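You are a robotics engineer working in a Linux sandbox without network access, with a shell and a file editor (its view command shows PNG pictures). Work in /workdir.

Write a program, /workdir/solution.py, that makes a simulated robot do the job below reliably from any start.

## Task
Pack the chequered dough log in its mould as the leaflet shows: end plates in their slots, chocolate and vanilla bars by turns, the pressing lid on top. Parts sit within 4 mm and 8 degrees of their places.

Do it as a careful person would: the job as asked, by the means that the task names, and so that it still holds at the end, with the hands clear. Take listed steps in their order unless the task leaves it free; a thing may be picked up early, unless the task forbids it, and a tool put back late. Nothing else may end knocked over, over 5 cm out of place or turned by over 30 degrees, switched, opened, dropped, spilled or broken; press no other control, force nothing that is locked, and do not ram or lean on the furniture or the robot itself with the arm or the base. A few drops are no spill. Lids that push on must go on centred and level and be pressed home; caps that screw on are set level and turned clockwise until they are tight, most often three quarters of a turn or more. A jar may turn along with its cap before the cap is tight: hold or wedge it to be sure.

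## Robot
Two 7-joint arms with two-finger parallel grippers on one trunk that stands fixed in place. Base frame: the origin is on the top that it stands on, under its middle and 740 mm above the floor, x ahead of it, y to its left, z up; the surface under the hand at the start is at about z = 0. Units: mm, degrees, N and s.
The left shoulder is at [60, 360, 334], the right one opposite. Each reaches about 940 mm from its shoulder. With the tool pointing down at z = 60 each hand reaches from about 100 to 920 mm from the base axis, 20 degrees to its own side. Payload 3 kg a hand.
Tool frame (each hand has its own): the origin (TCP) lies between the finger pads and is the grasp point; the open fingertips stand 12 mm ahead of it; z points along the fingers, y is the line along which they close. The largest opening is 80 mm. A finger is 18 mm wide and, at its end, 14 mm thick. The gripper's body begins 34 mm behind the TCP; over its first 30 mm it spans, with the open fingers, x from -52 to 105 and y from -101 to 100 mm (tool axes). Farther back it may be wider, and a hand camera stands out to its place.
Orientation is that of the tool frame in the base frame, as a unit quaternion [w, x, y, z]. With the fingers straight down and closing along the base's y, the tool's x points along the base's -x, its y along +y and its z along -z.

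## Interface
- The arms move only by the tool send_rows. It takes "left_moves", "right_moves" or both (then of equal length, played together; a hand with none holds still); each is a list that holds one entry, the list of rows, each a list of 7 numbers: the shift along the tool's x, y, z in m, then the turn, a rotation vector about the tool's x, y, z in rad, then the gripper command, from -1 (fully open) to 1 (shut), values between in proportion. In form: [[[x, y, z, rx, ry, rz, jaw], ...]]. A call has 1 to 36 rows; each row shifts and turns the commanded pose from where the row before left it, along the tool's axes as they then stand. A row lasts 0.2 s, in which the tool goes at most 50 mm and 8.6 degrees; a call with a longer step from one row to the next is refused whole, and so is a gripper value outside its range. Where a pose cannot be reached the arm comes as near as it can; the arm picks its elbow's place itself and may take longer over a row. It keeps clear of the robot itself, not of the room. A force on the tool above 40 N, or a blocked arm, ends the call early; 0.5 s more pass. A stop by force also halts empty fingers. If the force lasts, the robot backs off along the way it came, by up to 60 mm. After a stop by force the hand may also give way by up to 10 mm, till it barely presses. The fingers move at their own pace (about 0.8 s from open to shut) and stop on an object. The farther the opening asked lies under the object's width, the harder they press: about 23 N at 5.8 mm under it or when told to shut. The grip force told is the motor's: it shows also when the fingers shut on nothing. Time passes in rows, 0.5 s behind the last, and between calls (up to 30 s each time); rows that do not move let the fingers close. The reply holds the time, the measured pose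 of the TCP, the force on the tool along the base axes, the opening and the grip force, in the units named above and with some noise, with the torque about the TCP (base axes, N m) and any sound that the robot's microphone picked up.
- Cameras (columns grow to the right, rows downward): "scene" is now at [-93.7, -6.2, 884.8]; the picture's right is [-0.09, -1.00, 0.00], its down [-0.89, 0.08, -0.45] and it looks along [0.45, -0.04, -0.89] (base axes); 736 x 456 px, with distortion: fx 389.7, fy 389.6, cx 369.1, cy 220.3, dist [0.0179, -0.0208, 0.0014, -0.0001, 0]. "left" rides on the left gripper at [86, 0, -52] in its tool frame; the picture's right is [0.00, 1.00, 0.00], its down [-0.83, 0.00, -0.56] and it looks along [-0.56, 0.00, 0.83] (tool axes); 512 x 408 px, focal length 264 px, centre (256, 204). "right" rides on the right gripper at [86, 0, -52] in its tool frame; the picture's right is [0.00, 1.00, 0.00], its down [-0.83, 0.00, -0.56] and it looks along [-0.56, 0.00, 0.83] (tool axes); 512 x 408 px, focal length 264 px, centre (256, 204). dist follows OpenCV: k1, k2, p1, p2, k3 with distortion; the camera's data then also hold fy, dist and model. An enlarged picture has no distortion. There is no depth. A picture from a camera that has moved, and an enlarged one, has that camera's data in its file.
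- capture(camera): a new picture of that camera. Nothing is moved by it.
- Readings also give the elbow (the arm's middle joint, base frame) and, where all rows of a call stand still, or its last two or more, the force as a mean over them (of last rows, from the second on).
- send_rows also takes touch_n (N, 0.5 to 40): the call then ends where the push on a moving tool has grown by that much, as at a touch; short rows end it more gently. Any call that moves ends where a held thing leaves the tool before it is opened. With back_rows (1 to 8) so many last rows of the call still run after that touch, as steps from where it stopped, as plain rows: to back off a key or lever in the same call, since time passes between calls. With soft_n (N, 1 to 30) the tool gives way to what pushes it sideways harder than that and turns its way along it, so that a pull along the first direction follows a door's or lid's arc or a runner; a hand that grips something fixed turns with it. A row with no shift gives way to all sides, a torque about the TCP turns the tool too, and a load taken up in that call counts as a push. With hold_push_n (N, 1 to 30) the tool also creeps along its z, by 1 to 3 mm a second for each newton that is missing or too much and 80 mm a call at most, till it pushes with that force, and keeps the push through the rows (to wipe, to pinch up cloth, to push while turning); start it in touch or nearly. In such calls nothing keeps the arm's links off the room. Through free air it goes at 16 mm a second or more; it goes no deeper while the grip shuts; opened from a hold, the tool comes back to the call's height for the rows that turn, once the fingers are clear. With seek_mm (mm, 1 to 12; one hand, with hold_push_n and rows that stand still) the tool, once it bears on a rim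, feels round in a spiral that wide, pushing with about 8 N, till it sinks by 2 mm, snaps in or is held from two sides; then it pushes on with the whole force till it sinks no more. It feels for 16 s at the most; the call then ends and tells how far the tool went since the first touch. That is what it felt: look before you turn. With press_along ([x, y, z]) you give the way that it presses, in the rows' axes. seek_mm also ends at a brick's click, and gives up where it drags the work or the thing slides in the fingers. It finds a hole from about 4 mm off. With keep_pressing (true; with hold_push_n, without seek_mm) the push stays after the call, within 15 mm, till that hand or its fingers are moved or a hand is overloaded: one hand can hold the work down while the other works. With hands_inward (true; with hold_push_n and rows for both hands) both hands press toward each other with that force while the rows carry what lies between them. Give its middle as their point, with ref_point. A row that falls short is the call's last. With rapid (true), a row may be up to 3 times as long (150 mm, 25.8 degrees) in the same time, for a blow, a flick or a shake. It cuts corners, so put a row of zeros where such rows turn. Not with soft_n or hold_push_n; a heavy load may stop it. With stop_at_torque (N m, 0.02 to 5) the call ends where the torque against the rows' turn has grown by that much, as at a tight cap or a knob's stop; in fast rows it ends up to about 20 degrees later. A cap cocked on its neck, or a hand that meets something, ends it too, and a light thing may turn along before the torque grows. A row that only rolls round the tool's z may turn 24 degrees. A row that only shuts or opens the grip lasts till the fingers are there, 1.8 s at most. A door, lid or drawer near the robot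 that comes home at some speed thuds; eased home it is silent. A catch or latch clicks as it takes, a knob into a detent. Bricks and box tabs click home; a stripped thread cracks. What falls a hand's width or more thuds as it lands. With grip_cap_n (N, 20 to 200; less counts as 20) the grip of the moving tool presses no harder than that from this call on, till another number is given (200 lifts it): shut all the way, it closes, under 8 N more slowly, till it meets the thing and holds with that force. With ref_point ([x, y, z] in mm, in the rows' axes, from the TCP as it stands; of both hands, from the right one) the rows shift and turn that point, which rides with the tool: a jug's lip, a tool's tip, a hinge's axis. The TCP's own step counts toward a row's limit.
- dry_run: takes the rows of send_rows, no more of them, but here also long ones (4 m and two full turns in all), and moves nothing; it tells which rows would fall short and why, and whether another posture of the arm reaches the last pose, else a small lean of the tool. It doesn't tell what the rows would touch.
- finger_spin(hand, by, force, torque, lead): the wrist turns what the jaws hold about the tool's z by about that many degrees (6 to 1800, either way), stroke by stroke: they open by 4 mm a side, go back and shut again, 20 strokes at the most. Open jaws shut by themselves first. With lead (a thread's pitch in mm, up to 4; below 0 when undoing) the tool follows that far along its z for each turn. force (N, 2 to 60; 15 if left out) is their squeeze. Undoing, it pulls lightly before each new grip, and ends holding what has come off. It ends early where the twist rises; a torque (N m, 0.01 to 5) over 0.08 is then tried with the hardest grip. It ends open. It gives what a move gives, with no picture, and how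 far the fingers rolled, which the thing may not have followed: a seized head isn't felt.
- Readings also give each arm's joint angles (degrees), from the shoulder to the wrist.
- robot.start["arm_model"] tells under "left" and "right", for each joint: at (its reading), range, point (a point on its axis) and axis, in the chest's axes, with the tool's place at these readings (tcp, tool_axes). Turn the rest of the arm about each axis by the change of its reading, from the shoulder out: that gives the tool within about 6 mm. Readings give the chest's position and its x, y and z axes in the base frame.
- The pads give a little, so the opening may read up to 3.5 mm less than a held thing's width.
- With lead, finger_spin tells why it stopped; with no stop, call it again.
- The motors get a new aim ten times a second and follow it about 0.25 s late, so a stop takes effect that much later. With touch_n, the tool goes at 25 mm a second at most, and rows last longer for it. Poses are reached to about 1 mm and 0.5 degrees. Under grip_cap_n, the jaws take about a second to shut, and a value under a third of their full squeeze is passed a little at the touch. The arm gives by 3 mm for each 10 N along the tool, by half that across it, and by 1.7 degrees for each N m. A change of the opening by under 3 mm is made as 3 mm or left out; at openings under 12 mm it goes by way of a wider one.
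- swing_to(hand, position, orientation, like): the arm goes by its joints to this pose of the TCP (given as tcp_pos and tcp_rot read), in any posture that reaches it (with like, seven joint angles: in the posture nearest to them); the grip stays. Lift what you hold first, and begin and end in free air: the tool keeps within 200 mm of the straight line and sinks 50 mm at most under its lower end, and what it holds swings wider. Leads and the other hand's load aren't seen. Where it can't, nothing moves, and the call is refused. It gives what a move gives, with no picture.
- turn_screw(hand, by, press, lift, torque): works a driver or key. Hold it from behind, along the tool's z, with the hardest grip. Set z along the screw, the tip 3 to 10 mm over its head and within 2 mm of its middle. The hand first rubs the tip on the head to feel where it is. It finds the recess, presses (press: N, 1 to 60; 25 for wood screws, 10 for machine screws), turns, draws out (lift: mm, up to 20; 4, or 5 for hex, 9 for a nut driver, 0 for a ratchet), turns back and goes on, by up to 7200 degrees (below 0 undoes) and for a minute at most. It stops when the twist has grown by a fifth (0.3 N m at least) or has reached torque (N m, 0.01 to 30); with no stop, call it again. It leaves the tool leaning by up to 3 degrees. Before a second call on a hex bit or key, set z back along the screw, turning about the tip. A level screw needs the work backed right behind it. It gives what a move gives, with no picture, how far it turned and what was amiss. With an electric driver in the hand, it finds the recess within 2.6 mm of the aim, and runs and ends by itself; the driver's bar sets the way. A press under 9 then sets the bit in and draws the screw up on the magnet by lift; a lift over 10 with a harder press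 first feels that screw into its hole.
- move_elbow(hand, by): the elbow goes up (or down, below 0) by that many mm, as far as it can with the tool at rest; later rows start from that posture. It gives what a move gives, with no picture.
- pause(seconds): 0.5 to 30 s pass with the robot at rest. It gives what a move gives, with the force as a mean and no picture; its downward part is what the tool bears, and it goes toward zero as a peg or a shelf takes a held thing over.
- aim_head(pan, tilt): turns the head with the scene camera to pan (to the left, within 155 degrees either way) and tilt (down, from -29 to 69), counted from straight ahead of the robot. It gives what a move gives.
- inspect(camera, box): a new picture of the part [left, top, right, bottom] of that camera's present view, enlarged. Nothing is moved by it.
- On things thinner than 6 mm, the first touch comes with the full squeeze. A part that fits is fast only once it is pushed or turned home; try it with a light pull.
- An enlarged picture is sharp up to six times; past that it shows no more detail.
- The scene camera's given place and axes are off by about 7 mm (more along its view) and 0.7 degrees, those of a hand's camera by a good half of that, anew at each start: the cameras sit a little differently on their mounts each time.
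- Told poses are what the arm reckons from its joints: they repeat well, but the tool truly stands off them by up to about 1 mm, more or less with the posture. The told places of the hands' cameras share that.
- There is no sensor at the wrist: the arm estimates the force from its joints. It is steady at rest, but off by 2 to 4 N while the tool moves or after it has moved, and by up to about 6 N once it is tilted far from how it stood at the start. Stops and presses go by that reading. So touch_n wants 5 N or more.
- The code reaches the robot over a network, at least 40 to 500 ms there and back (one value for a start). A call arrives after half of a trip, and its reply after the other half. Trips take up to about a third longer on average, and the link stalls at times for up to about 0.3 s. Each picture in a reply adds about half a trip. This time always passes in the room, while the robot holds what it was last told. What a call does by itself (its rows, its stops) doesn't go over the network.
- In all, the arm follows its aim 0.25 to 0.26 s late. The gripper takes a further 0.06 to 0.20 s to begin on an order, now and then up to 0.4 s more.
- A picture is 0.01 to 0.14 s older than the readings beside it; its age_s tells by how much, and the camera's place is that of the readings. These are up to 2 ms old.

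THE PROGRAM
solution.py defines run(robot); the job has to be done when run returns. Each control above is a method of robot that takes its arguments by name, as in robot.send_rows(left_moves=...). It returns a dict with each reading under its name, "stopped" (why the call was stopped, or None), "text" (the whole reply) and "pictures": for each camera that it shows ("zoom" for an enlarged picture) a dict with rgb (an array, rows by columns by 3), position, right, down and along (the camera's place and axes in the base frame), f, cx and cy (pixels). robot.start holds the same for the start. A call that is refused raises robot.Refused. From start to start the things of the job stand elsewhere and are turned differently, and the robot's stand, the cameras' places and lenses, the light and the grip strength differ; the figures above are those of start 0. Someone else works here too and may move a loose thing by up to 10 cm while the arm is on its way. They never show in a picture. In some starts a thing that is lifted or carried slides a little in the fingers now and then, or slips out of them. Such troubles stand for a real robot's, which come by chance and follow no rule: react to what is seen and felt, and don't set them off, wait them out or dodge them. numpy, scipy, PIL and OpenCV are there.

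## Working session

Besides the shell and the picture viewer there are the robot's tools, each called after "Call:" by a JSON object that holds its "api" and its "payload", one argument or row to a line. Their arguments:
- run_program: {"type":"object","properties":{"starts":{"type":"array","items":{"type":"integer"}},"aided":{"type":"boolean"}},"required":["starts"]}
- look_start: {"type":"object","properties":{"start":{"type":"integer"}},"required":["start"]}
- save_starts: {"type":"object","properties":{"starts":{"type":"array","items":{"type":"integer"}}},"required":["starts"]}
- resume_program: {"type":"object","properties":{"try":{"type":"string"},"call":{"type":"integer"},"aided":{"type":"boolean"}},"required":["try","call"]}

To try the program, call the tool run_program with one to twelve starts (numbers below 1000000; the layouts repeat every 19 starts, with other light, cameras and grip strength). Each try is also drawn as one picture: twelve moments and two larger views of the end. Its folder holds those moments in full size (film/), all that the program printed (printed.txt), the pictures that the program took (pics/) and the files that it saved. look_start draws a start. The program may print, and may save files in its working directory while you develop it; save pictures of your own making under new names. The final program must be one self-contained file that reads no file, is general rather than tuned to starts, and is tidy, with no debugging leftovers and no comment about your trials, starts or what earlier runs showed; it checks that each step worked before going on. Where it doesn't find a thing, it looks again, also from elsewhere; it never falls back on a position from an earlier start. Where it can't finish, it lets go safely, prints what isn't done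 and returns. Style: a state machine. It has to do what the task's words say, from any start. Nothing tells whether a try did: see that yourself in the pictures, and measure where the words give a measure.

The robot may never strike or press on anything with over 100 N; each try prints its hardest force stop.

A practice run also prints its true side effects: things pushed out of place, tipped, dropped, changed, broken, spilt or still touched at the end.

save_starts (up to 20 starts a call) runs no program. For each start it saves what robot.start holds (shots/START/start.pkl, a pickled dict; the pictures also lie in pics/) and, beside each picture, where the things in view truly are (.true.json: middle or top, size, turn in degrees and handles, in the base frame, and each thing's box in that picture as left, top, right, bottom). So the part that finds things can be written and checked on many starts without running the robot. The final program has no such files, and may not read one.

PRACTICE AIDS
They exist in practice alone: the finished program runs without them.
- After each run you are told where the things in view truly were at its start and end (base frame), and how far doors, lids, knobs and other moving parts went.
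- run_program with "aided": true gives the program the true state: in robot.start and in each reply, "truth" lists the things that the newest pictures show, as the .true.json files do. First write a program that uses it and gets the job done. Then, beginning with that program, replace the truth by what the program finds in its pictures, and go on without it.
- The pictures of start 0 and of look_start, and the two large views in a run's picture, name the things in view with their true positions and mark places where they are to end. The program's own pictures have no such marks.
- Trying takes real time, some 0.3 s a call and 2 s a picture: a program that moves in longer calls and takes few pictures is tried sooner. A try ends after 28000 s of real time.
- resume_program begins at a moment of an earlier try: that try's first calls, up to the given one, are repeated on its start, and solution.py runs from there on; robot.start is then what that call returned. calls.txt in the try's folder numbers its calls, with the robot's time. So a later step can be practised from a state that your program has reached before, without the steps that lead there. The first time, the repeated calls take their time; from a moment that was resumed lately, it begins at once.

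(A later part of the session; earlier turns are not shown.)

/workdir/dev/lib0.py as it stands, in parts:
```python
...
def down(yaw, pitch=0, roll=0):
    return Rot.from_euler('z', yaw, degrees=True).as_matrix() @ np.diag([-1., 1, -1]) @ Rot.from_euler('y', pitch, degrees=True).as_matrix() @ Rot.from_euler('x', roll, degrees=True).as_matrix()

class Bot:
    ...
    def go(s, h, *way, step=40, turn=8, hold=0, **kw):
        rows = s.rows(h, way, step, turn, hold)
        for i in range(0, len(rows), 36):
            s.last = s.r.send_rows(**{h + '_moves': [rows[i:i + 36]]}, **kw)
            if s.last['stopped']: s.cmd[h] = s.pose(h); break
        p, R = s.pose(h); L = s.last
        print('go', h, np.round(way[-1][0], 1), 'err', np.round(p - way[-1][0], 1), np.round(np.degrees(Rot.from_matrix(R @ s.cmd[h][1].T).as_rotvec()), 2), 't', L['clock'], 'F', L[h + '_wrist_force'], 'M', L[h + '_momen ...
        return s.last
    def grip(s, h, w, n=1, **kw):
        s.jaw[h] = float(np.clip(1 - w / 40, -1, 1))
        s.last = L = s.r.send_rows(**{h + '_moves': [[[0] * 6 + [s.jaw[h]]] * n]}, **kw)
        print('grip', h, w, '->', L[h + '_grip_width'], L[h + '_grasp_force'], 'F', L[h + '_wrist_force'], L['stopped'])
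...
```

View /workdir/dev/a.png

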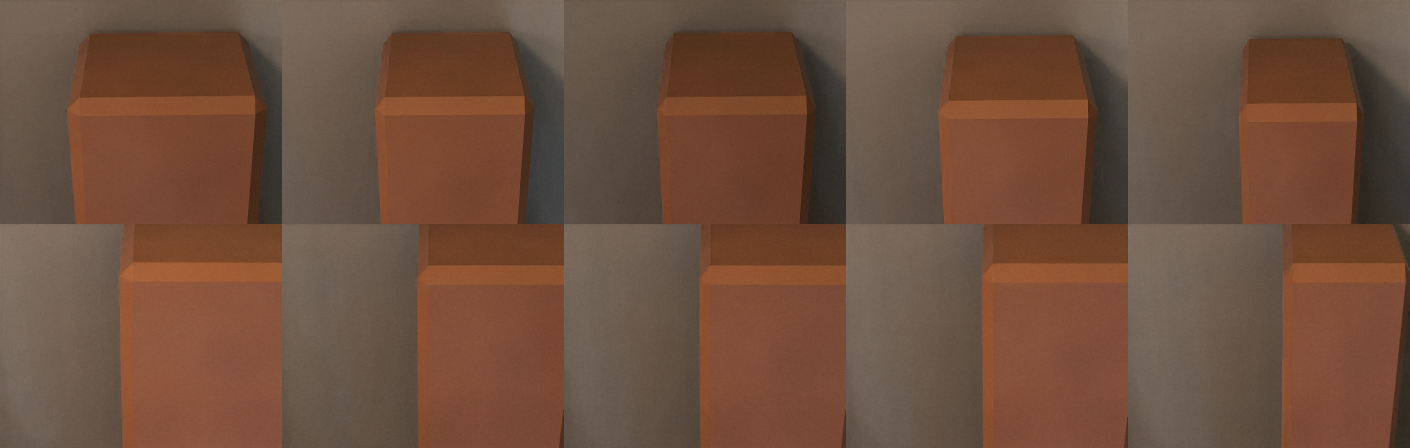

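```bash
cd /workdir; ls; ls dev runs; cat dev/lib0.py; cat dev/kin.py
```

```text
dev
pics
runs
shots
solution.py
start0
dev:
a.png
b.png
e1.py
e2.py
e3.py
e4.py
e5.py
e6.py
fit_ml0.png
fit_ml1.png
fit_ml2.png
fit_ml3.png
fit_ml4.png
fit_mr0.png
fit_mr1.png
fit_mr2.png
fit_mr3.png
fit_mr4.png
fit_mr5.png
fit_mr6.png
kin.py
lib0.py
m0.png
m1.png
m2.png
meas.py
meas2.py
t1.py
tile.py

runs:
002_start1
003_start0
004_start0
005_start0
006_start0
007_start7
008_start5
009_start10
009_start13
import numpy as np, cv2, pickle
from scipy.spatial.transform import Rotation as Rot

def save(name, pic):
    cv2.imwrite(name + '.png', pic['rgb'][:, :, ::-1])

def down(yaw, pitch=0, roll=0):
    return Rot.from_euler('z', yaw, degrees=True).as_matrix() @ np.diag([-1., 1, -1]) @ Rot.from_euler('y', pitch, degrees=True).as_matrix() @ Rot.from_euler('x', roll, degrees=True).as_matrix()

class Bot:
    def __init__(s, robot):
        s.r = robot; s.last = robot.start; s.jaw = {'left': -1., 'right': -1.}; s.log = []; s.cmd = {h: s.pose(h) for h in ('left', 'right')}
    def pose(s, h):
        q = s.last[h + '_tcp_rot']
        return np.array(s.last[h + '_tcp_pos'], float), Rot.from_quat([q[1], q[2], q[3], q[0]]).as_matrix()
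    def rows(s, h, way, step=40, turn=8, hold=0):
        p, R = s.cmd[h]; rows = []
        for p1, R1 in way:
            p1 = np.array(p1, float); R1 = R if R1 is None else R1
            rv = Rot.from_matrix(R.T @ R1).as_rotvec()
            n = int(max(1, np.ceil(np.linalg.norm(p1 - p) / step), np.ceil(np.degrees(np.linalg.norm(rv)) / turn)))
            d = (p1 - p) / n
            for i in range(n):
                rows.append([*(R.T @ d / 1000), *(rv / n), s.jaw[h]])
                R = R @ Rot.from_rotvec(rv / n).as_matrix()
            p = p1
        s.cmd[h] = (p, R)
        rows += [[0] * 6 + [s.jaw[h]]] * hold
        return [[float(v) for v in r] for r in rows]
    def go(s, h, *way, step=40, turn=8, hold=0, **kw):
        rows = s.rows(h, way, step, turn, hold)
        for i in range(0, len(rows), 36):
            s.last = s.r.send_rows(**{h + '_moves': [rows[i:i + 36]]}, **kw)
            if s.last['stopped']: s.cmd[h] = s.pose(h); break
        p, R = s.pose(h); L = s.last
        print('go', h, np.round(way[-1][0], 1), 'err', np.round(p - way[-1][0], 1), np.round(np.degrees(Rot.from_matrix(R @ s.cmd[h][1].T).as_rotvec()), 2), 't', L['clock'], 'F', L[h + '_wrist_force'], 'M', L[h + '_moment'], 'w', L[h + '_grip_width'], L[h + '_grasp_force'], 'q', L[h + '_joint angles'], 'STOP ' + str(L['stopped']) if L['stopped'] else '')
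        return s.last
    def grip(s, h, w, n=1, **kw):
        s.jaw[h] = float(np.clip(1 - w / 40, -1, 1))
        s.last = L = s.r.send_rows(**{h + '_moves': [[[0] * 6 + [s.jaw[h]]] * n]}, **kw)
        print('grip', h, w, '->', L[h + '_grip_width'], L[h + '_grasp_force'], 'F', L[h + '_wrist_force'], L['stopped'])
    def shot(s, name, cam, box=None):
        r = s.r.capture(camera=cam) if box is None else s.r.inspect(camera=cam, box=[float(b) for b in box])
        pic = r['pictures']['zoom' if box is not None else cam]
        s.log.append(dict(name=name, cam=cam, pic=pic, left=s.pose('left'), right=s.pose('right'), truth=r.get('truth'), w=(s.last['left_grip_width'], s.last['right_grip_width'])))
        save(name, pic)
        return pic
    def dump(s):
        pickle.dump(s.log, open('log.pkl', 'wb'))
    def truth(s, name):
        return [t for t in s.r.capture(camera='scene')['truth'] if name in t['name']]

def proj(pic, P):
    d = np.asarray(P, float) - pic['position']
    z = d @ pic['along']
    return np.stack([pic['cx'] + pic['f'] * (d @ pic['right']) / z, pic['cy'] + pic['f'] * (d @ pic['down']) / z], -1)

def quat(R):
    q = Rot.from_matrix(R).as_quat(); return [float(v) for v in (q[3], *q[:3])]
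def line(a, b, n=12):
    rv = Rot.from_matrix(a[1].T @ b[1]).as_rotvec()
    return [(np.array(a[0]) * (1 - s) + np.array(b[0]) * s, a[1] @ Rot.from_rotvec(rv * s).as_matrix()) for s in np.linspace(0, 1, n + 1)[1:]]
def swing(b, h, p, R, q):
    try:
        b.last = L = b.r.swing_to(hand=h, position=[float(v) for v in p], orientation=quat(R), like=[float(v) for v in q])
    except b.r.Refused as e:
        print('swing refused', e); return False
    b.cmd[h] = (np.array(p, float), R)
    print('swing', h, p, 'err', np.round(b.pose(h)[0] - p, 1), 'dq', np.round(np.array(L[h + '_joint angles']) - q, 1), 't', L['clock'], L['stopped'], 'w', L[h + '_grip_width'])
    return True
def best(K, poses):
    """posture at poses[-1] from which the chain was best, starting at poses[0]"""
    Q = K.postures(np.array(poses[0][0], float), poses[0][1])
    ch = K.follow(Q, [x for a, c in zip(poses, poses[1:]) for x in line(a, c)])
    el = K.forward(ch.reshape(-1, 7))[0][:, 3, 2].reshape(len(ch), -1).min(0)
    sc = np.minimum(K.slack(ch).min(0), 12) + el / 50 - np.abs(Q[:, 0]) / 60 - np.abs(np.diff(ch, axis=0)).max((0, 2)) / 5
    i = sc.argmax(); print('best', np.round(Q[i]), np.round(ch[-1, i]), K.slack(ch).min(0)[i].round(1))
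    return ch[-1, i]
def unit(v):
    v = np.asarray(v, float)
    return v / np.linalg.norm(v, axis=-1, keepdims=True)


def dot(a, b):
    return np.sum(a * b, axis=-1)


def turn(axis, degrees):
    """Rotation matrix (or a stack of them) about an axis."""
    return Rot.from_rotvec(np.radians(degrees)[..., None] * np.asarray(axis, float)).as_matrix()


def apply(R, v):
    return np.einsum('...ij,...j->...i', R, v)


def angle_about(axis, a, b):
    """The turn about an axis that takes direction a to direction b."""
    return np.degrees(np.arctan2(dot(axis, np.cross(a, b)), dot(a, b) - dot(axis, a) * dot(axis, b)))


def two_turns(w1, w2, a, b, sign):
    """Angles about the square axes w2, then w1, that take vector a to vector b."""
    s, t = dot(w1, b), dot(w2, a)
    with np.errstate(invalid='ignore'):
        u = sign * np.sqrt(dot(a, a) - s * s - t * t)
    c = s[..., None] * w1 + t[..., None] * w2 + u[..., None] * np.cross(w1, w2)
    return angle_about(w1, c, b), angle_about(w2, a, c)


class Kinematics:
    """Forward and inverse kinematics of one arm, from the robot's own description."""

    def __init__(self, model, chest):
        self.at = np.array(model['at'], float)
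        self.low, self.high = np.array(model['range'], float).T
        self.point = np.array(model['point'], float) + chest
        self.axis = unit(model['axis'])
        self.tcp = np.array(model['tcp'], float) + chest
        self.tool = Rot.from_matrix(np.array(model['tool_axes'], float).T).as_matrix()

    def forward(self, q):
        """Joint points, joint axes, TCP and tool axes for a stack of postures."""
        q = np.atleast_2d(q)
        R, t = np.tile(np.eye(3), (len(q), 1, 1)), np.zeros((len(q), 3))
        points, axes = [], []
        for j in range(7):
            points.append(R @ self.point[j] + t)
            axes.append(R @ self.axis[j])
            R = R @ turn(self.axis[j], q[:, j] - self.at[j])
            t = points[-1] - R @ self.point[j]
        return np.stack(points, 1), np.stack(axes, 1), R @ self.tcp + t, R @ self.tool

    def postures(self, p, R, step=3.0):
        """All postures within the joint ranges that reach a pose, one for each step of the last joint."""
        w, (S, E, W, F) = self.axis, self.point[[1, 3, 5, 6]]
        d7 = np.arange(self.low[6], self.high[6], step) - self.at[6]
        G = R @ self.tool.T @ turn(w[6], -d7)
        wrist = p + R @ self.tool.T @ (F - self.tcp) + G @ (W - F)
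        a, b = np.linalg.norm(S - E), np.linalg.norm(W - E)
        cosine = (a * a + b * b - dot(wrist - S, wrist - S)) / (2 * a * b)
        ok = np.abs(cosine) < 1
        d7, G, wrist = d7[ok], G[ok], wrist[ok]
        if not len(d7):
            return np.zeros((0, 7))
        now = angle_about(w[3], S - E, W - E)
        d4 = np.sign(now) * np.degrees(np.arccos(cosine[ok])) - now
        R4 = turn(w[3], d4)
        shoulder = E - W + apply(R4.swapaxes(1, 2), S - E)
        found = []
        for flip in (1, -1):
            d5, d6 = two_turns(w[4], w[5], apply(G.swapaxes(1, 2), S - wrist), shoulder, flip)
            rest = G @ (R4 @ turn(w[4], np.nan_to_num(d5)) @ turn(w[5], np.nan_to_num(d6))).swapaxes(1, 2)
            for side in (1, -1):
                d1, d2 = two_turns(w[0], w[1], w[2], rest @ w[2], side)
                first = turn(w[0], np.nan_to_num(d1)) @ turn(w[1], np.nan_to_num(d2))
                d3 = angle_about(w[2], w[1], first.swapaxes(1, 2) @ rest @ w[1])
                found.append(np.stack([d1, d2, d3, d4, d5, d6, d7], 1) + self.at)
        middle = (self.low + self.high) / 2
        q = (np.concatenate(found) - middle + 180) % 360 - 180 + middle
        return q[self.slack(q) > 0]

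    def slack(self, q):
        """Degrees to the nearest joint limit."""
        return np.minimum(q - self.low, self.high - q).min(-1)

    def follow(self, q, poses):
        """Postures that follow a chain of near poses with the least joint motion, for a stack of first postures."""
        q, chain = np.atleast_2d(q).astype(float), []
        for p, R in poses:
            for _ in range(3):
                points, axes, tcp, tool = self.forward(q)
                miss = np.hstack([(p - tcp) / 300, Rot.from_matrix(R @ tool.swapaxes(1, 2)).as_rotvec()])
                J = np.concatenate([np.cross(axes, tcp[:, None] - points) / 300, axes], 2)
                step = J @ np.linalg.solve(J.swapaxes(1, 2) @ J + 1e-4 * np.eye(6), miss[..., None])
                q = q + np.degrees(step[..., 0])
            chain.append(q)
        return np.array(chain)
```

```bash
cd /workdir; cat dev/e6.py; echo ------; cat dev/meas2.py; echo -----; cat dev/tile.py
```

```text
def run(robot):
    b = Bot(robot)
    T = robot.start['truth']
    b.go('left', ([450, 400, 330], down(0)))
    b.go('right', ([450, -330, 330], down(0)))
    t = max([t for t in T if 'chocolate' in t['name'] and t['tilt'] == 0 and t['centre'][0] < 425], key=lambda t: t['centre'][0])
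    h = 'left'
    x, y, z = t['centre']; yaw = (t['yaw'] + 135) % 180 - 135
    b.go(h, ([x, y, 150], down(yaw)))
    t = min([u for u in robot.capture(camera=h)['truth'] if 'chocolate' in u['name']], key=lambda u: np.hypot(u['centre'][0] - x, u['centre'][1] - y))
    x, y, z = t['centre']
    b.grip(h, 28)
    b.go(h, ([x, y, 60], None), ([x, y, z + 13.5], None), step=20, hold=1)
    out = []
    for w in (16.5, 16, 15.5, 15, 14.5, 14, 13.5, 13, 12.5):
        o = []
        for i, w0 in enumerate((28, 28, 24, 24)):
            b.grip(h, w0)
            if i == 0: b.shot('open%g' % w, h, (208, 130, 304, 206))
            a = b.last[h + '_grip_width']
            b.grip(h, w); c = b.last[h + '_grip_width'], b.last[h + '_grasp_force']
            b.grip(h, w, 5)
            o.append('%.1f>%.1f/%.1fN>%.1f/%.1fN' % (a, *c, b.last[h + '_grip_width'], b.last[h + '_grasp_force']))
        b.shot('shut%g' % w, h, (208, 130, 304, 206))
        out.append('%g: ' % w + '  '.join(o))
    b.grip(h, 28); b.shot('open0', h, (208, 130, 304, 206))
    b.go(h, ([x, y, 150], None)); b.grip(h, 0); out.append(str(b.last[h + '_grasp_force']))
    print('\n' * 30 + '\n'.join(out))
    b.dump()
------
import pickle,numpy as np,cv2
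exec(open('/workdir/dev/lib0.py').read())
from scipy.spatial import ConvexHull
from scipy.optimize import least_squares
np.set_printoptions(precision=2,suppress=True,linewidth=200)
L={l['name']:l for l in pickle.load(open('runs/005_start0/log.pkl','rb'))}
def hull_planes(V):
    eq=ConvexHull(V).equations; out=[]
    for e in eq:
        if not any(np.allclose(e,o,atol=1e-6) for o in out): out.append(e)
    return np.array(out)
def mould(d):
    wi,wo,g,s0,s1,e,dep,cw,ch,H,B=d
    S=[];E=[]
    for sx in(-1,1):
        for sy in(-1,1):
            def P(v,u,z): return [sx*v,sy*u,z]
            def sec(v,i): return [P(v,i,B),P(v,i,H-ch),P(v,i+cw,H),P(v,wo,H),P(v,wo,B)]
            for a,b,i in((g,s0,wi),(s0,s1,wi+dep),(s1,e,wi)):
                A,Bb=sec(a,i),sec(b,i); S.append(np.array(A+Bb))
                for k in range(5): E.append((A[k],Bb[k]))
                if i==wi:
                    for C,full in((A,a==g),(Bb,b==e)):
                        if full:
                            for k in range(5): E.append((C[k],C[(k+1)%5]))
                        else:
                            E+=[(C[0],C[1]),(C[1],C[2]),(C[2],P(abs(C[0][0]),wi+dep+cw,H))]
    return S,np.array(E,float)
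def visible(P,o,planes):
    ok=np.ones(len(P),bool);D=o-P
    for pl in planes:
        a=P@pl[:,:3].T+pl[:,3]+0.05;b=D@pl[:,:3].T
        with np.errstate(all='ignore'): t=-a/b
        lo=np.where(b<0,t,0).max(1).clip(0);hi=np.where(b>0,t,1).min(1).clip(None,1)
        ok&=~(lo<hi)
    return ok
def cam(l,c):
    pic=dict(l['pic']);p,R=l[l['cam']]
    C=np.stack([pic['right'],pic['down'],pic['along']],1)
    C2=C@Rot.from_rotvec(np.radians(c[3:6])).as_matrix()
    pic['position']=pic['position']+C@c[:3];pic['right'],pic['down'],pic['along']=C2.T
    if len(c)>6: pic['f']=pic['f']*(1+c[6]/100)
    return pic
def search(img,u,t,r):
    n=np.stack([-t[:,1],t[:,0]],1);s=np.arange(-r-1,r+1.01,.5)
    G=u[:,None,None]+s[None,:,None,None]*n[:,None,None]+np.arange(-3,3.1,1.5)[None,None,:,None]*t[:,None,None]-OFF
    pr=cv2.remap(img,G[...,0].reshape(len(u),-1).astype('f4'),G[...,1].reshape(len(u),-1).astype('f4'),cv2.INTER_LINEAR,borderMode=cv2.BORDER_REPLICATE).reshape(len(u),len(s),-1,3).mean(2)
    g=np.linalg.norm(pr[:,2:]-pr[:,:-2],axis=2);s=s[1:-1]
    pk=(g[:,1:-1]>=g[:,:-2])&(g[:,1:-1]>g[:,2:])
    sc=np.where(pk,g[:,1:-1]*np.exp(-.5*(s[1:-1]/r)**2*2),0);k=sc.argmax(1)+1;i=np.arange(len(u))
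    a,b,c=g[i,k-1],g[i,k],g[i,k+1]
    off=s[k]+.25*(a-c)/np.minimum(a-2*b+c,-1e-9)
    return u+off[:,None]*n,n,np.where(sc.max(1)>0,b,0)
OFF=0.5
def pose(x):
    return Rot.from_euler('z',x[2],degrees=True).as_matrix(),np.array([x[0],x[1],0])
def samples(E,step=3):
    idx=[];f=[]
    for k,(a,b) in enumerate(E):
        n=max(1,int(np.linalg.norm(a-b)/step))
        idx+=[k]*n;f+=list((np.arange(n)+.5)/n)
    return np.array(idx),np.array(f)[:,None]
def fit(names,x,free,rs,draw=None):
    idx,f=samples(mould(x[10:])[1])
    for r in rs:
        S,E=mould(x[10:]);R,t=pose(x);pl=[hull_planes(s) for s in S]
        P=E[idx,0]*(1-f)+E[idx,1]*f;D=E[idx,1]-E[idx,0];obs=[]
        for nme in names:
            pic=cam(L[nme],x[3:10]);img=cv2.GaussianBlur(np.log(pic['rgb'].astype('f4')+10),(0,0),.7)
            u=proj(pic,P@R.T+t);tt=proj(pic,(P+D*.01)@R.T+t)-u;tt/=np.linalg.norm(tt,axis=1)[:,None]
            ok=visible(P,R.T@(pic['position']-t),pl)&(u>5).all(1)&(u<[507,403]).all(1)
            m,n,g=search(img,u[ok],tt[ok],r);k=g>.04
            obs.append((nme,np.where(ok)[0][k],m[k],n[k]))
        def res(v):
            y=x.copy();y[free]=v;E=mould(y[10:])[1];R,t=pose(y);P=(E[idx,0]*(1-f)+E[idx,1]*f)@R.T+t
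            return np.concatenate([((proj(cam(L[nm],y[3:10]),P[i])-m)*n).sum(1) for nm,i,m,n in obs])
        s=least_squares(res,x[free],loss='cauchy',f_scale=max(.4,r/5));x[free]=s.x
        print(r,x,np.median(np.abs(s.fun)).round(3),len(s.fun))
    if draw:
        for nm,i,m,n in obs:
            pic=cam(L[nm],x[3:10]);im=cv2.resize(pic['rgb'][:,:,::-1],None,fx=2,fy=2,interpolation=cv2.INTER_CUBIC)
            rr=((proj(pic,P[i]@R.T+t)-m)*n).sum(1)
            print(nm,len(i),np.median(np.abs(rr)).round(2),np.linalg.lstsq(n[np.abs(rr)<1.5],rr[np.abs(rr)<1.5],rcond=None)[0])
            for q in proj(pic,P[i]@R.T+t): cv2.circle(im,(int((q[0]*2-.5)*16),int((q[1]*2-.5)*16)),16,(0,255,0),-1,shift=4)
            cv2.imwrite('dev/fit_%s.png'%nm,im)
    return x
if __name__=='__main__':
    for h,names in(('r',['mr%d'%i for i in range(7)]),('l',['ml%d'%i for i in range(5)])):
        x=np.array([370,50,-90, 0,0,0,0,0,0,0, 28.5,42,24,61,68,80,5,3,6,86,16],float)
        x=fit(names,x,list(range(3,9)),[16,10,6])
        x=fit(names,x,list(range(9))+list(range(10,19))+[20],[6,4,3,2,2])
        x=fit(names,x,list(range(21)),[2,2],draw=True)
-----
import cv2,numpy as np,sys
# usage: tile.py ncols scale files...
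n=int(sys.argv[1]); sc=float(sys.argv[2]); ims=[cv2.imread(f) for f in sys.argv[3:]]
ims=[cv2.resize(i,None,fx=sc,fy=sc,interpolation=cv2.INTER_AREA if sc<1 else cv2.INTER_CUBIC) for i in ims]
H=max(i.shape[0] for i in ims); W=max(i.shape[1] for i in ims)
out=np.zeros((H*((len(ims)+n-1)//n),W*n,3),np.uint8)
for k,i in enumerate(ims): out[k//n*H:k//n*H+i.shape[0],k%n*W:k%n*W+i.shape[1]]=i
cv2.imwrite('/workdir/dev/a.png',out); print(out.shape)
```

View /workdir/start0/pics/000_scene.png

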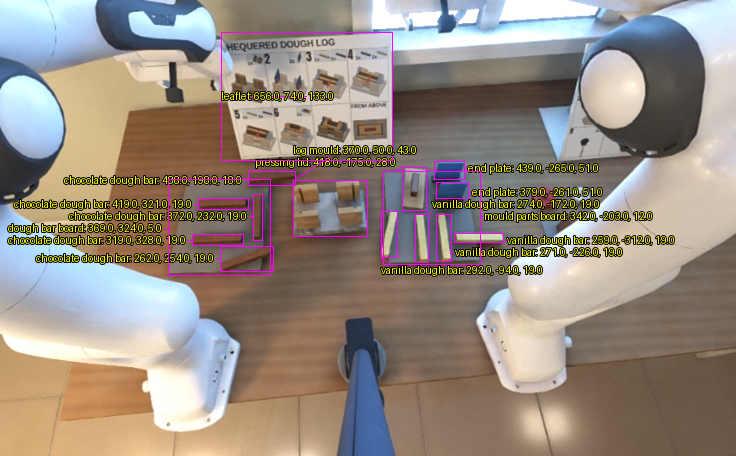

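```bash
cd /workdir; for d in runs/009_start10 runs/009_start13; do echo == $d; ls $d; grep -v '^$' $d/printed.txt | tail -12; done; grep '^grip' runs/009_start13/printed.txt | head -30; grep '^grip' runs/009_start10/printed.txt | head -30
```

```text
== runs/009_start10
calls.txt
film
film.png
log.pkl
open0.png
open12.5.png
open13.5.png
open13.png
open14.5.png
open14.png
open15.5.png
open15.png
open16.5.png
open16.png
pics
printed.txt
shut12.5.png
shut13.5.png
shut13.png
shut14.5.png
shut14.png
shut15.5.png
shut15.png
shut16.5.png
shut16.png
solution.py
go left [410. 318. 150.] err [ 0.3  0.8 -0.4] [ 0.08  0.08 -0.11] t 151.3 F [-0.2, -1.7, -0.4] M [0.17, 0.01, 0.18] w 28.0 0.0 q [23.4, -12.4, -18.6, 164.4, -8.8, 27.8, -79.1] 
grip left 0 -> 0.0 33.9 F [-0.4, -1.7, -0.4] None
16.5: 27.6>15.4/3.0N>15.4/3.2N  27.6>15.4/3.5N>15.4/4.0N  24.1>16.1/0.0N>16.1/0.1N  24.1>16.1/0.1N>16.1/0.1N
16: 28.0>16.1/0.0N>16.1/0.1N  28.0>16.1/0.1N>16.1/0.0N  24.1>16.1/0.1N>16.1/0.0N  24.1>16.1/0.1N>16.1/0.0N
15.5: 28.0>15.0/0.0N>15.0/0.0N  28.0>15.0/0.0N>15.0/0.1N  24.1>15.0/0.0N>15.0/0.1N  24.1>15.0/0.0N>15.0/0.1N
15: 28.0>15.0/0.0N>15.0/0.0N  28.0>15.0/0.0N>15.0/0.0N  24.1>15.0/0.1N>15.0/0.1N  24.1>15.0/0.0N>15.0/0.0N
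14.5: 28.0>14.3/1.3N>14.3/0.6N  28.3>14.3/0.4N>14.3/0.3N  24.1>14.3/0.2N>14.3/0.4N  24.5>14.3/0.1N>14.3/0.0N
14: 28.3>14.3/0.0N>14.3/0.1N  28.3>14.3/0.0N>14.3/0.0N  24.5>14.3/0.0N>14.3/0.1N  24.5>14.3/0.0N>14.3/0.0N
13.5: 28.3>13.6/2.2N>13.6/1.9N  27.6>12.2/4.0N>12.2/3.8N  24.1>13.3/1.8N>13.3/1.3N  24.5>14.0/0.1N>14.0/0.0N
13: 28.0>12.9/0.1N>12.9/0.0N  28.0>12.9/0.1N>12.9/0.0N  24.1>12.9/0.1N>12.9/0.0N  24.1>12.9/0.1N>12.9/0.0N
12.5: 28.0>12.9/0.2N>12.9/0.1N  28.0>12.9/0.1N>12.9/0.1N  24.1>12.9/0.1N>12.9/0.0N  24.1>12.9/0.0N>12.9/0.1N
33.9
== runs/009_start13
calls.txt
film
film.png
log.pkl
open0.png
open12.5.png
open13.5.png
open13.png
open14.5.png
open14.png
open15.5.png
open15.png
open16.5.png
open16.png
pics
printed.txt
shut12.5.png
shut13.5.png
shut13.png
shut14.5.png
shut14.png
shut15.5.png
shut15.png
shut16.5.png
shut16.png
solution.py
go left [414. 362. 150.] err [-0.6  0.4 -0.2] [-0.   -0.    0.13] t 173.0 F [0.2, -2.4, 0.3] M [0.29, -0.04, -0.15] w 27.9 0.1 q [17.8, -12.5, -20.5, 164.5, -9.1, 27.6, -80.0] 
grip left 0 -> 0.0 31.9 F [-0.2, -2.4, -0.5] None
16.5: 28.6>11.9/17.0N>16.7/0.1N  27.9>16.7/0.0N>16.7/0.0N  23.8>16.7/0.0N>16.7/0.1N  23.8>16.7/0.1N>16.7/0.1N
16: 27.9>15.6/0.0N>15.6/0.1N  27.9>15.6/0.0N>15.6/0.1N  23.8>15.6/0.0N>15.6/0.0N  23.8>15.6/0.1N>15.6/0.0N
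15.5: 27.9>15.6/0.0N>15.6/0.0N  27.9>15.6/0.0N>15.6/0.1N  23.8>15.6/0.1N>15.6/0.1N  23.8>15.6/0.1N>15.6/0.1N
15: 27.9>15.0/0.1N>15.0/0.1N  27.9>15.0/0.1N>15.0/0.0N  23.8>15.0/0.0N>15.0/0.0N  23.8>15.0/0.0N>15.0/0.0N
14.5: 27.9>15.0/0.1N>15.0/0.1N  27.9>15.0/0.1N>15.0/0.0N  23.8>15.0/0.0N>15.0/0.1N  23.8>15.0/0.1N>15.0/0.0N
14: 27.9>13.9/1.1N>13.9/1.3N  27.9>14.3/1.1N>14.3/1.0N  24.1>14.3/0.2N>14.3/0.7N  24.5>14.6/0.0N>14.6/0.0N
13.5: 28.6>13.9/1.8N>13.6/1.0N  27.5>12.2/3.4N>12.2/3.8N  24.1>13.6/1.1N>13.6/1.8N  23.5>13.9/0.1N>13.9/0.0N
13: 27.9>12.9/0.1N>12.9/0.2N  27.9>12.9/0.1N>12.9/0.1N  23.8>12.9/0.0N>12.9/0.1N  23.8>12.9/0.0N>12.9/0.1N
12.5: 27.9>12.9/0.2N>12.9/0.0N  27.9>12.9/0.2N>12.9/0.1N  23.8>12.9/0.1N>12.9/0.1N  23.8>12.9/0.0N>12.9/0.1N
31.9
grip left 28 -> 28.6 0.2 F [0.6, -1.7, 0.3] None
grip left 28 -> 28.6 0.0 F [-1.1, -2.2, -1.4] None
grip left 16.5 -> 11.9 17.0 F [-1.0, -1.2, 0.5] None
grip left 16.5 -> 16.7 0.1 F [-0.3, -1.3, -0.2] None
grip left 28 -> 27.9 0.0 F [-0.3, -1.5, -0.2] None
grip left 16.5 -> 16.7 0.0 F [-0.3, -1.3, -0.2] None
grip left 16.5 -> 16.7 0.0 F [-0.3, -1.4, -0.3] None
grip left 24 -> 23.8 0.1 F [-0.3, -1.4, -0.3] None
grip left 16.5 -> 16.7 0.0 F [-0.4, -1.4, -0.2] None
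grip left 16.5 -> 16.7 0.1 F [-0.4, -1.4, -0.2] None
grip left 24 -> 23.8 0.3 F [-0.2, -1.3, -0.2] None
grip left 16.5 -> 16.7 0.1 F [-0.3, -1.3, -0.3] None
grip left 16.5 -> 16.7 0.1 F [-0.3, -1.3, -0.3] None
grip left 28 -> 27.9 0.1 F [-0.4, -1.4, -0.2] None
grip left 16 -> 15.6 0.0 F [-0.2, -1.4, -0.3] None
grip left 16 -> 15.6 0.1 F [-0.2, -1.4, -0.3] None
grip left 28 -> 27.9 0.0 F [-0.3, -1.4, -0.2] None
grip left 16 -> 15.6 0.0 F [-0.2, -1.4, -0.2] None
grip left 16 -> 15.6 0.1 F [-0.3, -1.6, -0.4] None
grip left 24 -> 23.8 0.0 F [-0.4, -1.4, -0.2] None
grip left 16 -> 15.6 0.0 F [-0.4, -1.5, -0.3] None
grip left 16 -> 15.6 0.0 F [-0.3, -1.4, -0.1] None
grip left 24 -> 23.8 0.2 F [-0.2, -1.4, -0.2] None
grip left 16 -> 15.6 0.1 F [1.0, -1.6, -1.1] None
grip left 16 -> 15.6 0.0 F [0.9, -1.8, -1.2] None
grip left 28 -> 27.9 0.0 F [0.9, -1.6, -1.1] None
grip left 15.5 -> 15.6 0.0 F [1.0, -1.6, -1.2] None
grip left 15.5 -> 15.6 0.0 F [0.9, -1.6, -1.1] None
grip left 28 -> 27.9 0.1 F [1.1, -1.8, -1.2] None
grip left 15.5 -> 15.6 0.0 F [1.1, -1.6, -1.1] None
grip left 28 -> 27.6 0.0 F [-0.8, 0.3, 0.2] None
grip left 28 -> 27.6 0.1 F [-1.0, -0.8, 0.2] None
grip left 16.5 -> 15.4 3.0 F [-1.0, -0.8, 0.6] None
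grip left 16.5 -> 15.4 3.2 F [-1.0, -1.0, 0.5] None
grip left 28 -> 27.6 0.1 F [-0.9, -0.9, 0.2] None
grip left 16.5 -> 15.4 3.5 F [-1.0, -0.9, 0.8] None
grip left 16.5 -> 15.4 4.0 F [-0.8, -0.9, 0.6] None
grip left 24 -> 24.1 0.0 F [-0.8, -1.0, 0.1] None
grip left 16.5 -> 16.1 0.0 F [-0.8, -0.9, 0.1] None
grip left 16.5 -> 16.1 0.1 F [-0.8, -0.9, 0.1] None
grip left 24 -> 24.1 0.1 F [-0.9, -1.0, 0.1] None
grip left 16.5 -> 16.1 0.1 F [-0.8, -0.9, 0.2] None
grip left 16.5 -> 16.1 0.1 F [-0.9, -0.9, 0.1] None
grip left 28 -> 28.0 0.1 F [-0.8, -0.9, 0.2] None
grip left 16 -> 16.1 0.0 F [-0.8, -0.9, 0.2] None
grip left 16 -> 16.1 0.1 F [-0.7, -0.9, 0.2] None
grip left 28 -> 28.0 0.1 F [-0.7, -0.9, 0.2] None
grip left 16 -> 16.1 0.1 F [-0.7, -0.9, 0.3] None
grip left 16 -> 16.1 0.0 F [-0.7, -0.8, 0.2] None
grip left 24 -> 24.1 0.0 F [-0.8, -0.9, 0.1] None
grip left 16 -> 16.1 0.1 F [-0.7, -0.8, 0.2] None
grip left 16 -> 16.1 0.0 F [-0.7, -0.9, 0.1] None
grip left 24 -> 24.1 0.1 F [-0.7, -0.9, 0.1] None
grip left 16 -> 16.1 0.1 F [-0.6, -0.8, 0.1] None
grip left 16 -> 16.1 0.0 F [-0.6, -0.8, 0.1] None
grip left 28 -> 28.0 0.1 F [-0.7, -0.9, 0.1] None
grip left 15.5 -> 15.0 0.0 F [-0.7, -0.9, 0.2] None
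grip left 15.5 -> 15.0 0.0 F [-0.7, -0.8, 0.2] None
grip left 28 -> 28.0 0.1 F [-0.7, -0.9, 0.1] None
grip left 15.5 -> 15.0 0.0 F [-0.8, -0.8, 0.2] None
```

```bash
cd /workdir; cat shots/0/pics/*scene*.true.json 2>/dev/null | head -c 5000; ls shots/0 shots/0/pics; python3 -c "
import pickle
s=pickle.load(open('shots/0/start.pkl','rb'))
print(s.keys()); print(s['text'][:3000])"
```

```text
{"time_s": 0.0, "things": [{"name": "chocolate dough bar", "centre": [262.0, 254.0, 19.0], "size": [120.0, 18.0, 18.0], "yaw": -74.0, "tilt": 0, "foot_top_z": [10.0, 28.0], "box": [220, 246, 273, 271]}, {"name": "vanilla dough bar", "centre": [292.0, -94.0, 19.0], "size": [120.0, 18.0, 18.0], "yaw": -18.0, "tilt": 0, "foot_top_z": [10.0, 28.0], "box": [381, 211, 397, 257]}, {"name": "chocolate dough bar", "centre": [319.0, 328.0, 19.0], "size": [120.0, 18.0, 18.0], "yaw": -94.0, "tilt": 0, "foot_top_z": [10.0, 28.0], "box": [192, 234, 243, 245]}, {"name": "vanilla dough bar", "centre": [274.0, -172.0, 19.0], "size": [120.0, 18.0, 18.0], "yaw": -4.0, "tilt": 0, "foot_top_z": [10.0, 28.0], "box": [415, 214, 428, 262]}, {"name": "chocolate dough bar", "centre": [372.0, 232.0, 19.0], "size": [120.0, 18.0, 18.0], "yaw": -180.0, "tilt": 0, "foot_top_z": [10.0, 28.0], "box": [253, 194, 262, 240]}, {"name": "vanilla dough bar", "centre": [271.0, -226.0, 19.0], "size": [120.0, 18.0, 18.0], "yaw": -4.0, "tilt": 0, "foot_top_z": [10.0, 28.0], "box": [436, 214, 451, 261]}, {"name": "chocolate dough bar", "centre": [419.0, 321.0, 19.0], "size": [120.0, 18.0, 18.0], "yaw": -94.0, "tilt": 0, "foot_top_z": [10.0, 28.0], "box": [198, 198, 248, 209]}, {"name": "vanilla dough bar", "centre": [259.0, -312.0, 19.0], "size": [120.0, 18.0, 18.0], "yaw": 88.0, "tilt": 9, "foot_top_z": [0.0, 37.0], "box": [454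, 233, 503, 242]}, {"name": "chocolate dough bar", "centre": [488.0, 198.0, 18.0], "size": [120.0, 18.0, 18.0], "yaw": 99.0, "tilt": 9, "foot_top_z": [0.0, 36.0], "box": [248, 171, 295, 185]}, {"name": "end plate", "centre": [379.0, -261.0, 51.0], "size": [65.0, 5.0, 82.0], "yaw": -94.0, "tilt": 0, "foot_top_z": [10.0, 92.0], "box": [436, 182, 468, 198]}, {"name": "end plate", "centre": [439.0, -265.0, 51.0], "size": [65.0, 5.0, 82.0], "yaw": -94.0, "tilt": 0, "foot_top_z": [10.0, 92.0], "box": [434, 161, 464, 179]}, {"name": "pressing lid", "centre": [418.0, -175.0, 28.0], "size": [120.0, 54.0, 36.0], "yaw": 167.0, "tilt": 0, "foot_top_z": [10.0, 46.0], "box": [402, 167, 426, 210]}, {"name": "leaflet", "centre": [656.0, 74.0, 133.0], "size": [420.0, 193.0, 265.0], "yaw": -91.0, "tilt": 0, "foot_top_z": [0.0, 265.0], "box": [221, 32, 392, 160]}, {"name": "dough bar board", "centre": [369.0, 324.0, 5.0], "size": [220.0, 260.0, 10.0], "yaw": -94.0, "tilt": 0, "foot_top_z": [0.0, 10.0], "box": [168, 179, 270, 275]}, {"name": "log mould", "centre": [370.0, 50.0, 43.0], "size": [180.0, 110.0, 86.0], "yaw": -90.0, "tilt": 0, "foot_top_z": [0.0, 86.0], "box": [293, 180, 367, 236]}, {"name": "mould parts board", "centre": [342.0, -203.0, 12.0], "size": [220.0, 260.0, 24.0], "yaw": -94.0, "tilt": 0, "foot_top_z": [0.0, 24.0], "box": [383, 171, 480, 264]}]}shots/0:
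pics
start.pkl

shots/0/pics:
000_left.json
000_left.png
000_left.true.json
000_right.json
000_right.png
000_right.true.json
000_scene.json
000_scene.png
000_scene.true.json
dict_keys(['stopped', 'text', 'clock', 'left_tcp_pos', 'left_tcp_rot', 'left_wrist_force', 'left_moment', 'left_grip_width', 'left_grasp_force', 'left_joint angles', 'left_elbow', 'right_tcp_pos', 'right_tcp_rot', 'right_wrist_force', 'right_moment', 'right_grip_width', 'right_grasp_force', 'right_joint angles', 'right_elbow', 'chest position', 'chest axes', 'head pan, tilt', 'pictures', 'arm_model'])
clock: 0.0
left_tcp_pos: [586.5, 320.7, 257.2]
left_tcp_rot: [0.0, -0.001, 1.0, -0.001]
left_wrist_force: [0.0, 0.0, 0.0]
left_moment: [0.0, 0.0, 0.0]
left_grip_width: 80.0
left_grasp_force: 0.2
left_joint angles: [4.8, 1.8, -0.6, 128.1, 0.1, 50.1, 4.3]
left_elbow: [152.1, 353.0, 647.0]
right_tcp_pos: [610.0, -205.7, 358.4]
right_tcp_rot: [0.001, -0.001, 1.0, -0.001]
right_wrist_force: [0.0, 0.0, 0.0]
right_moment: [0.0, 0.0, 0.0]
right_grip_width: 80.0
right_grasp_force: 0.1
right_joint angles: [10.7, 2.9, 5.0, 111.0, -0.4, 66.0, 15.9]
right_elbow: [155.0, -334.8, 645.0]
chest position: [-0.1, -0.1, 334.1]
chest axes: [[1.0, 0.0, 0.0], [0.0, 1.0, 0.0], [0.0, 0.0, 1.0]]
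head pan, tilt: [-5.3, 63.4]
```

```bash
cd /workdir; cat > dev/e7.py <<'EOF'
def run(robot):
    b = Bot(robot)
    T = robot.start['truth']
    rng = np.random.default_rng(1)
    def g(h, w, n=1, **kw):
        b.jaw[h] = float(np.clip(1 - w / 40, -1, 1))
        b.last = L = robot.send_rows(**{h + '_moves': [[[0] * 6 + [b.jaw[h]]] * n]}, **kw)
        return L[h + '_grip_width'], L[h + '_grasp_force']
    out = []
    h = 'left'
    for w0 in (28, 27.5, 24, 21.3, 35):
        o = []
        for w in (18, 17.75, 17.5, 17.25, 17, 16.75, 16.5, 16.25, 16):
            a = g(h, w0)[0]; c = g(h, w)[0]
            o.append('%.1f>%.1f' % (a, c))
        out.append('air %g: ' % w0 + ' '.join(o))
    b.go('left', ([450, 400, 330], down(0)))
    b.go('right', ([450, -330, 330], down(0)))
    t = max([t for t in T if 'chocolate' in t['name'] and t['tilt'] == 0 and t['centre'][0] < 425], key=lambda t: t['centre'][0])
    x, y, z = t['centre']; yaw = (t['yaw'] + 135) % 180 - 135
    b.go(h, ([x, y, 150], down(yaw)))
    t = min([u for u in robot.capture(camera=h)['truth'] if 'chocolate' in u['name']], key=lambda u: np.hypot(u['centre'][0] - x, u['centre'][1] - y))
    x, y, z = t['centre']
    b.grip(h, 28)
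    b.go(h, ([x, y, 60], None), ([x, y, z + 13.5], None), step=20, hold=1)
    for w in (18, 17.75, 17.5, 17.25, 17, 16.75, 16.5):
        o = []
        for i, w0 in enumerate((28, 27.5, 24, 21.3, 35, 28, 27.5, 24, 21.3, 35)):
            a = g(h, w0)[0]
            c = g(h, w)
            d = g(h, w, 3)
            o.append('%.1f>%.1f/%.1f' % (a, *c) + ('' if abs(d[0] - c[0]) < .2 and abs(d[1] - c[1]) < .6 else '>%.1f/%.1f' % d))
        out.append('%g: ' % w + ' '.join(o))
    b.grip(h, 28)
    b.go(h, ([x, y, 150], None)); b.grip(h, 0); out.append(str(b.last[h + '_grasp_force']))
    print('\n' * 30 + '\n'.join(out))
EOF
cat dev/lib0.py dev/kin.py dev/e7.py > solution.py
```

```text
(no output)
```

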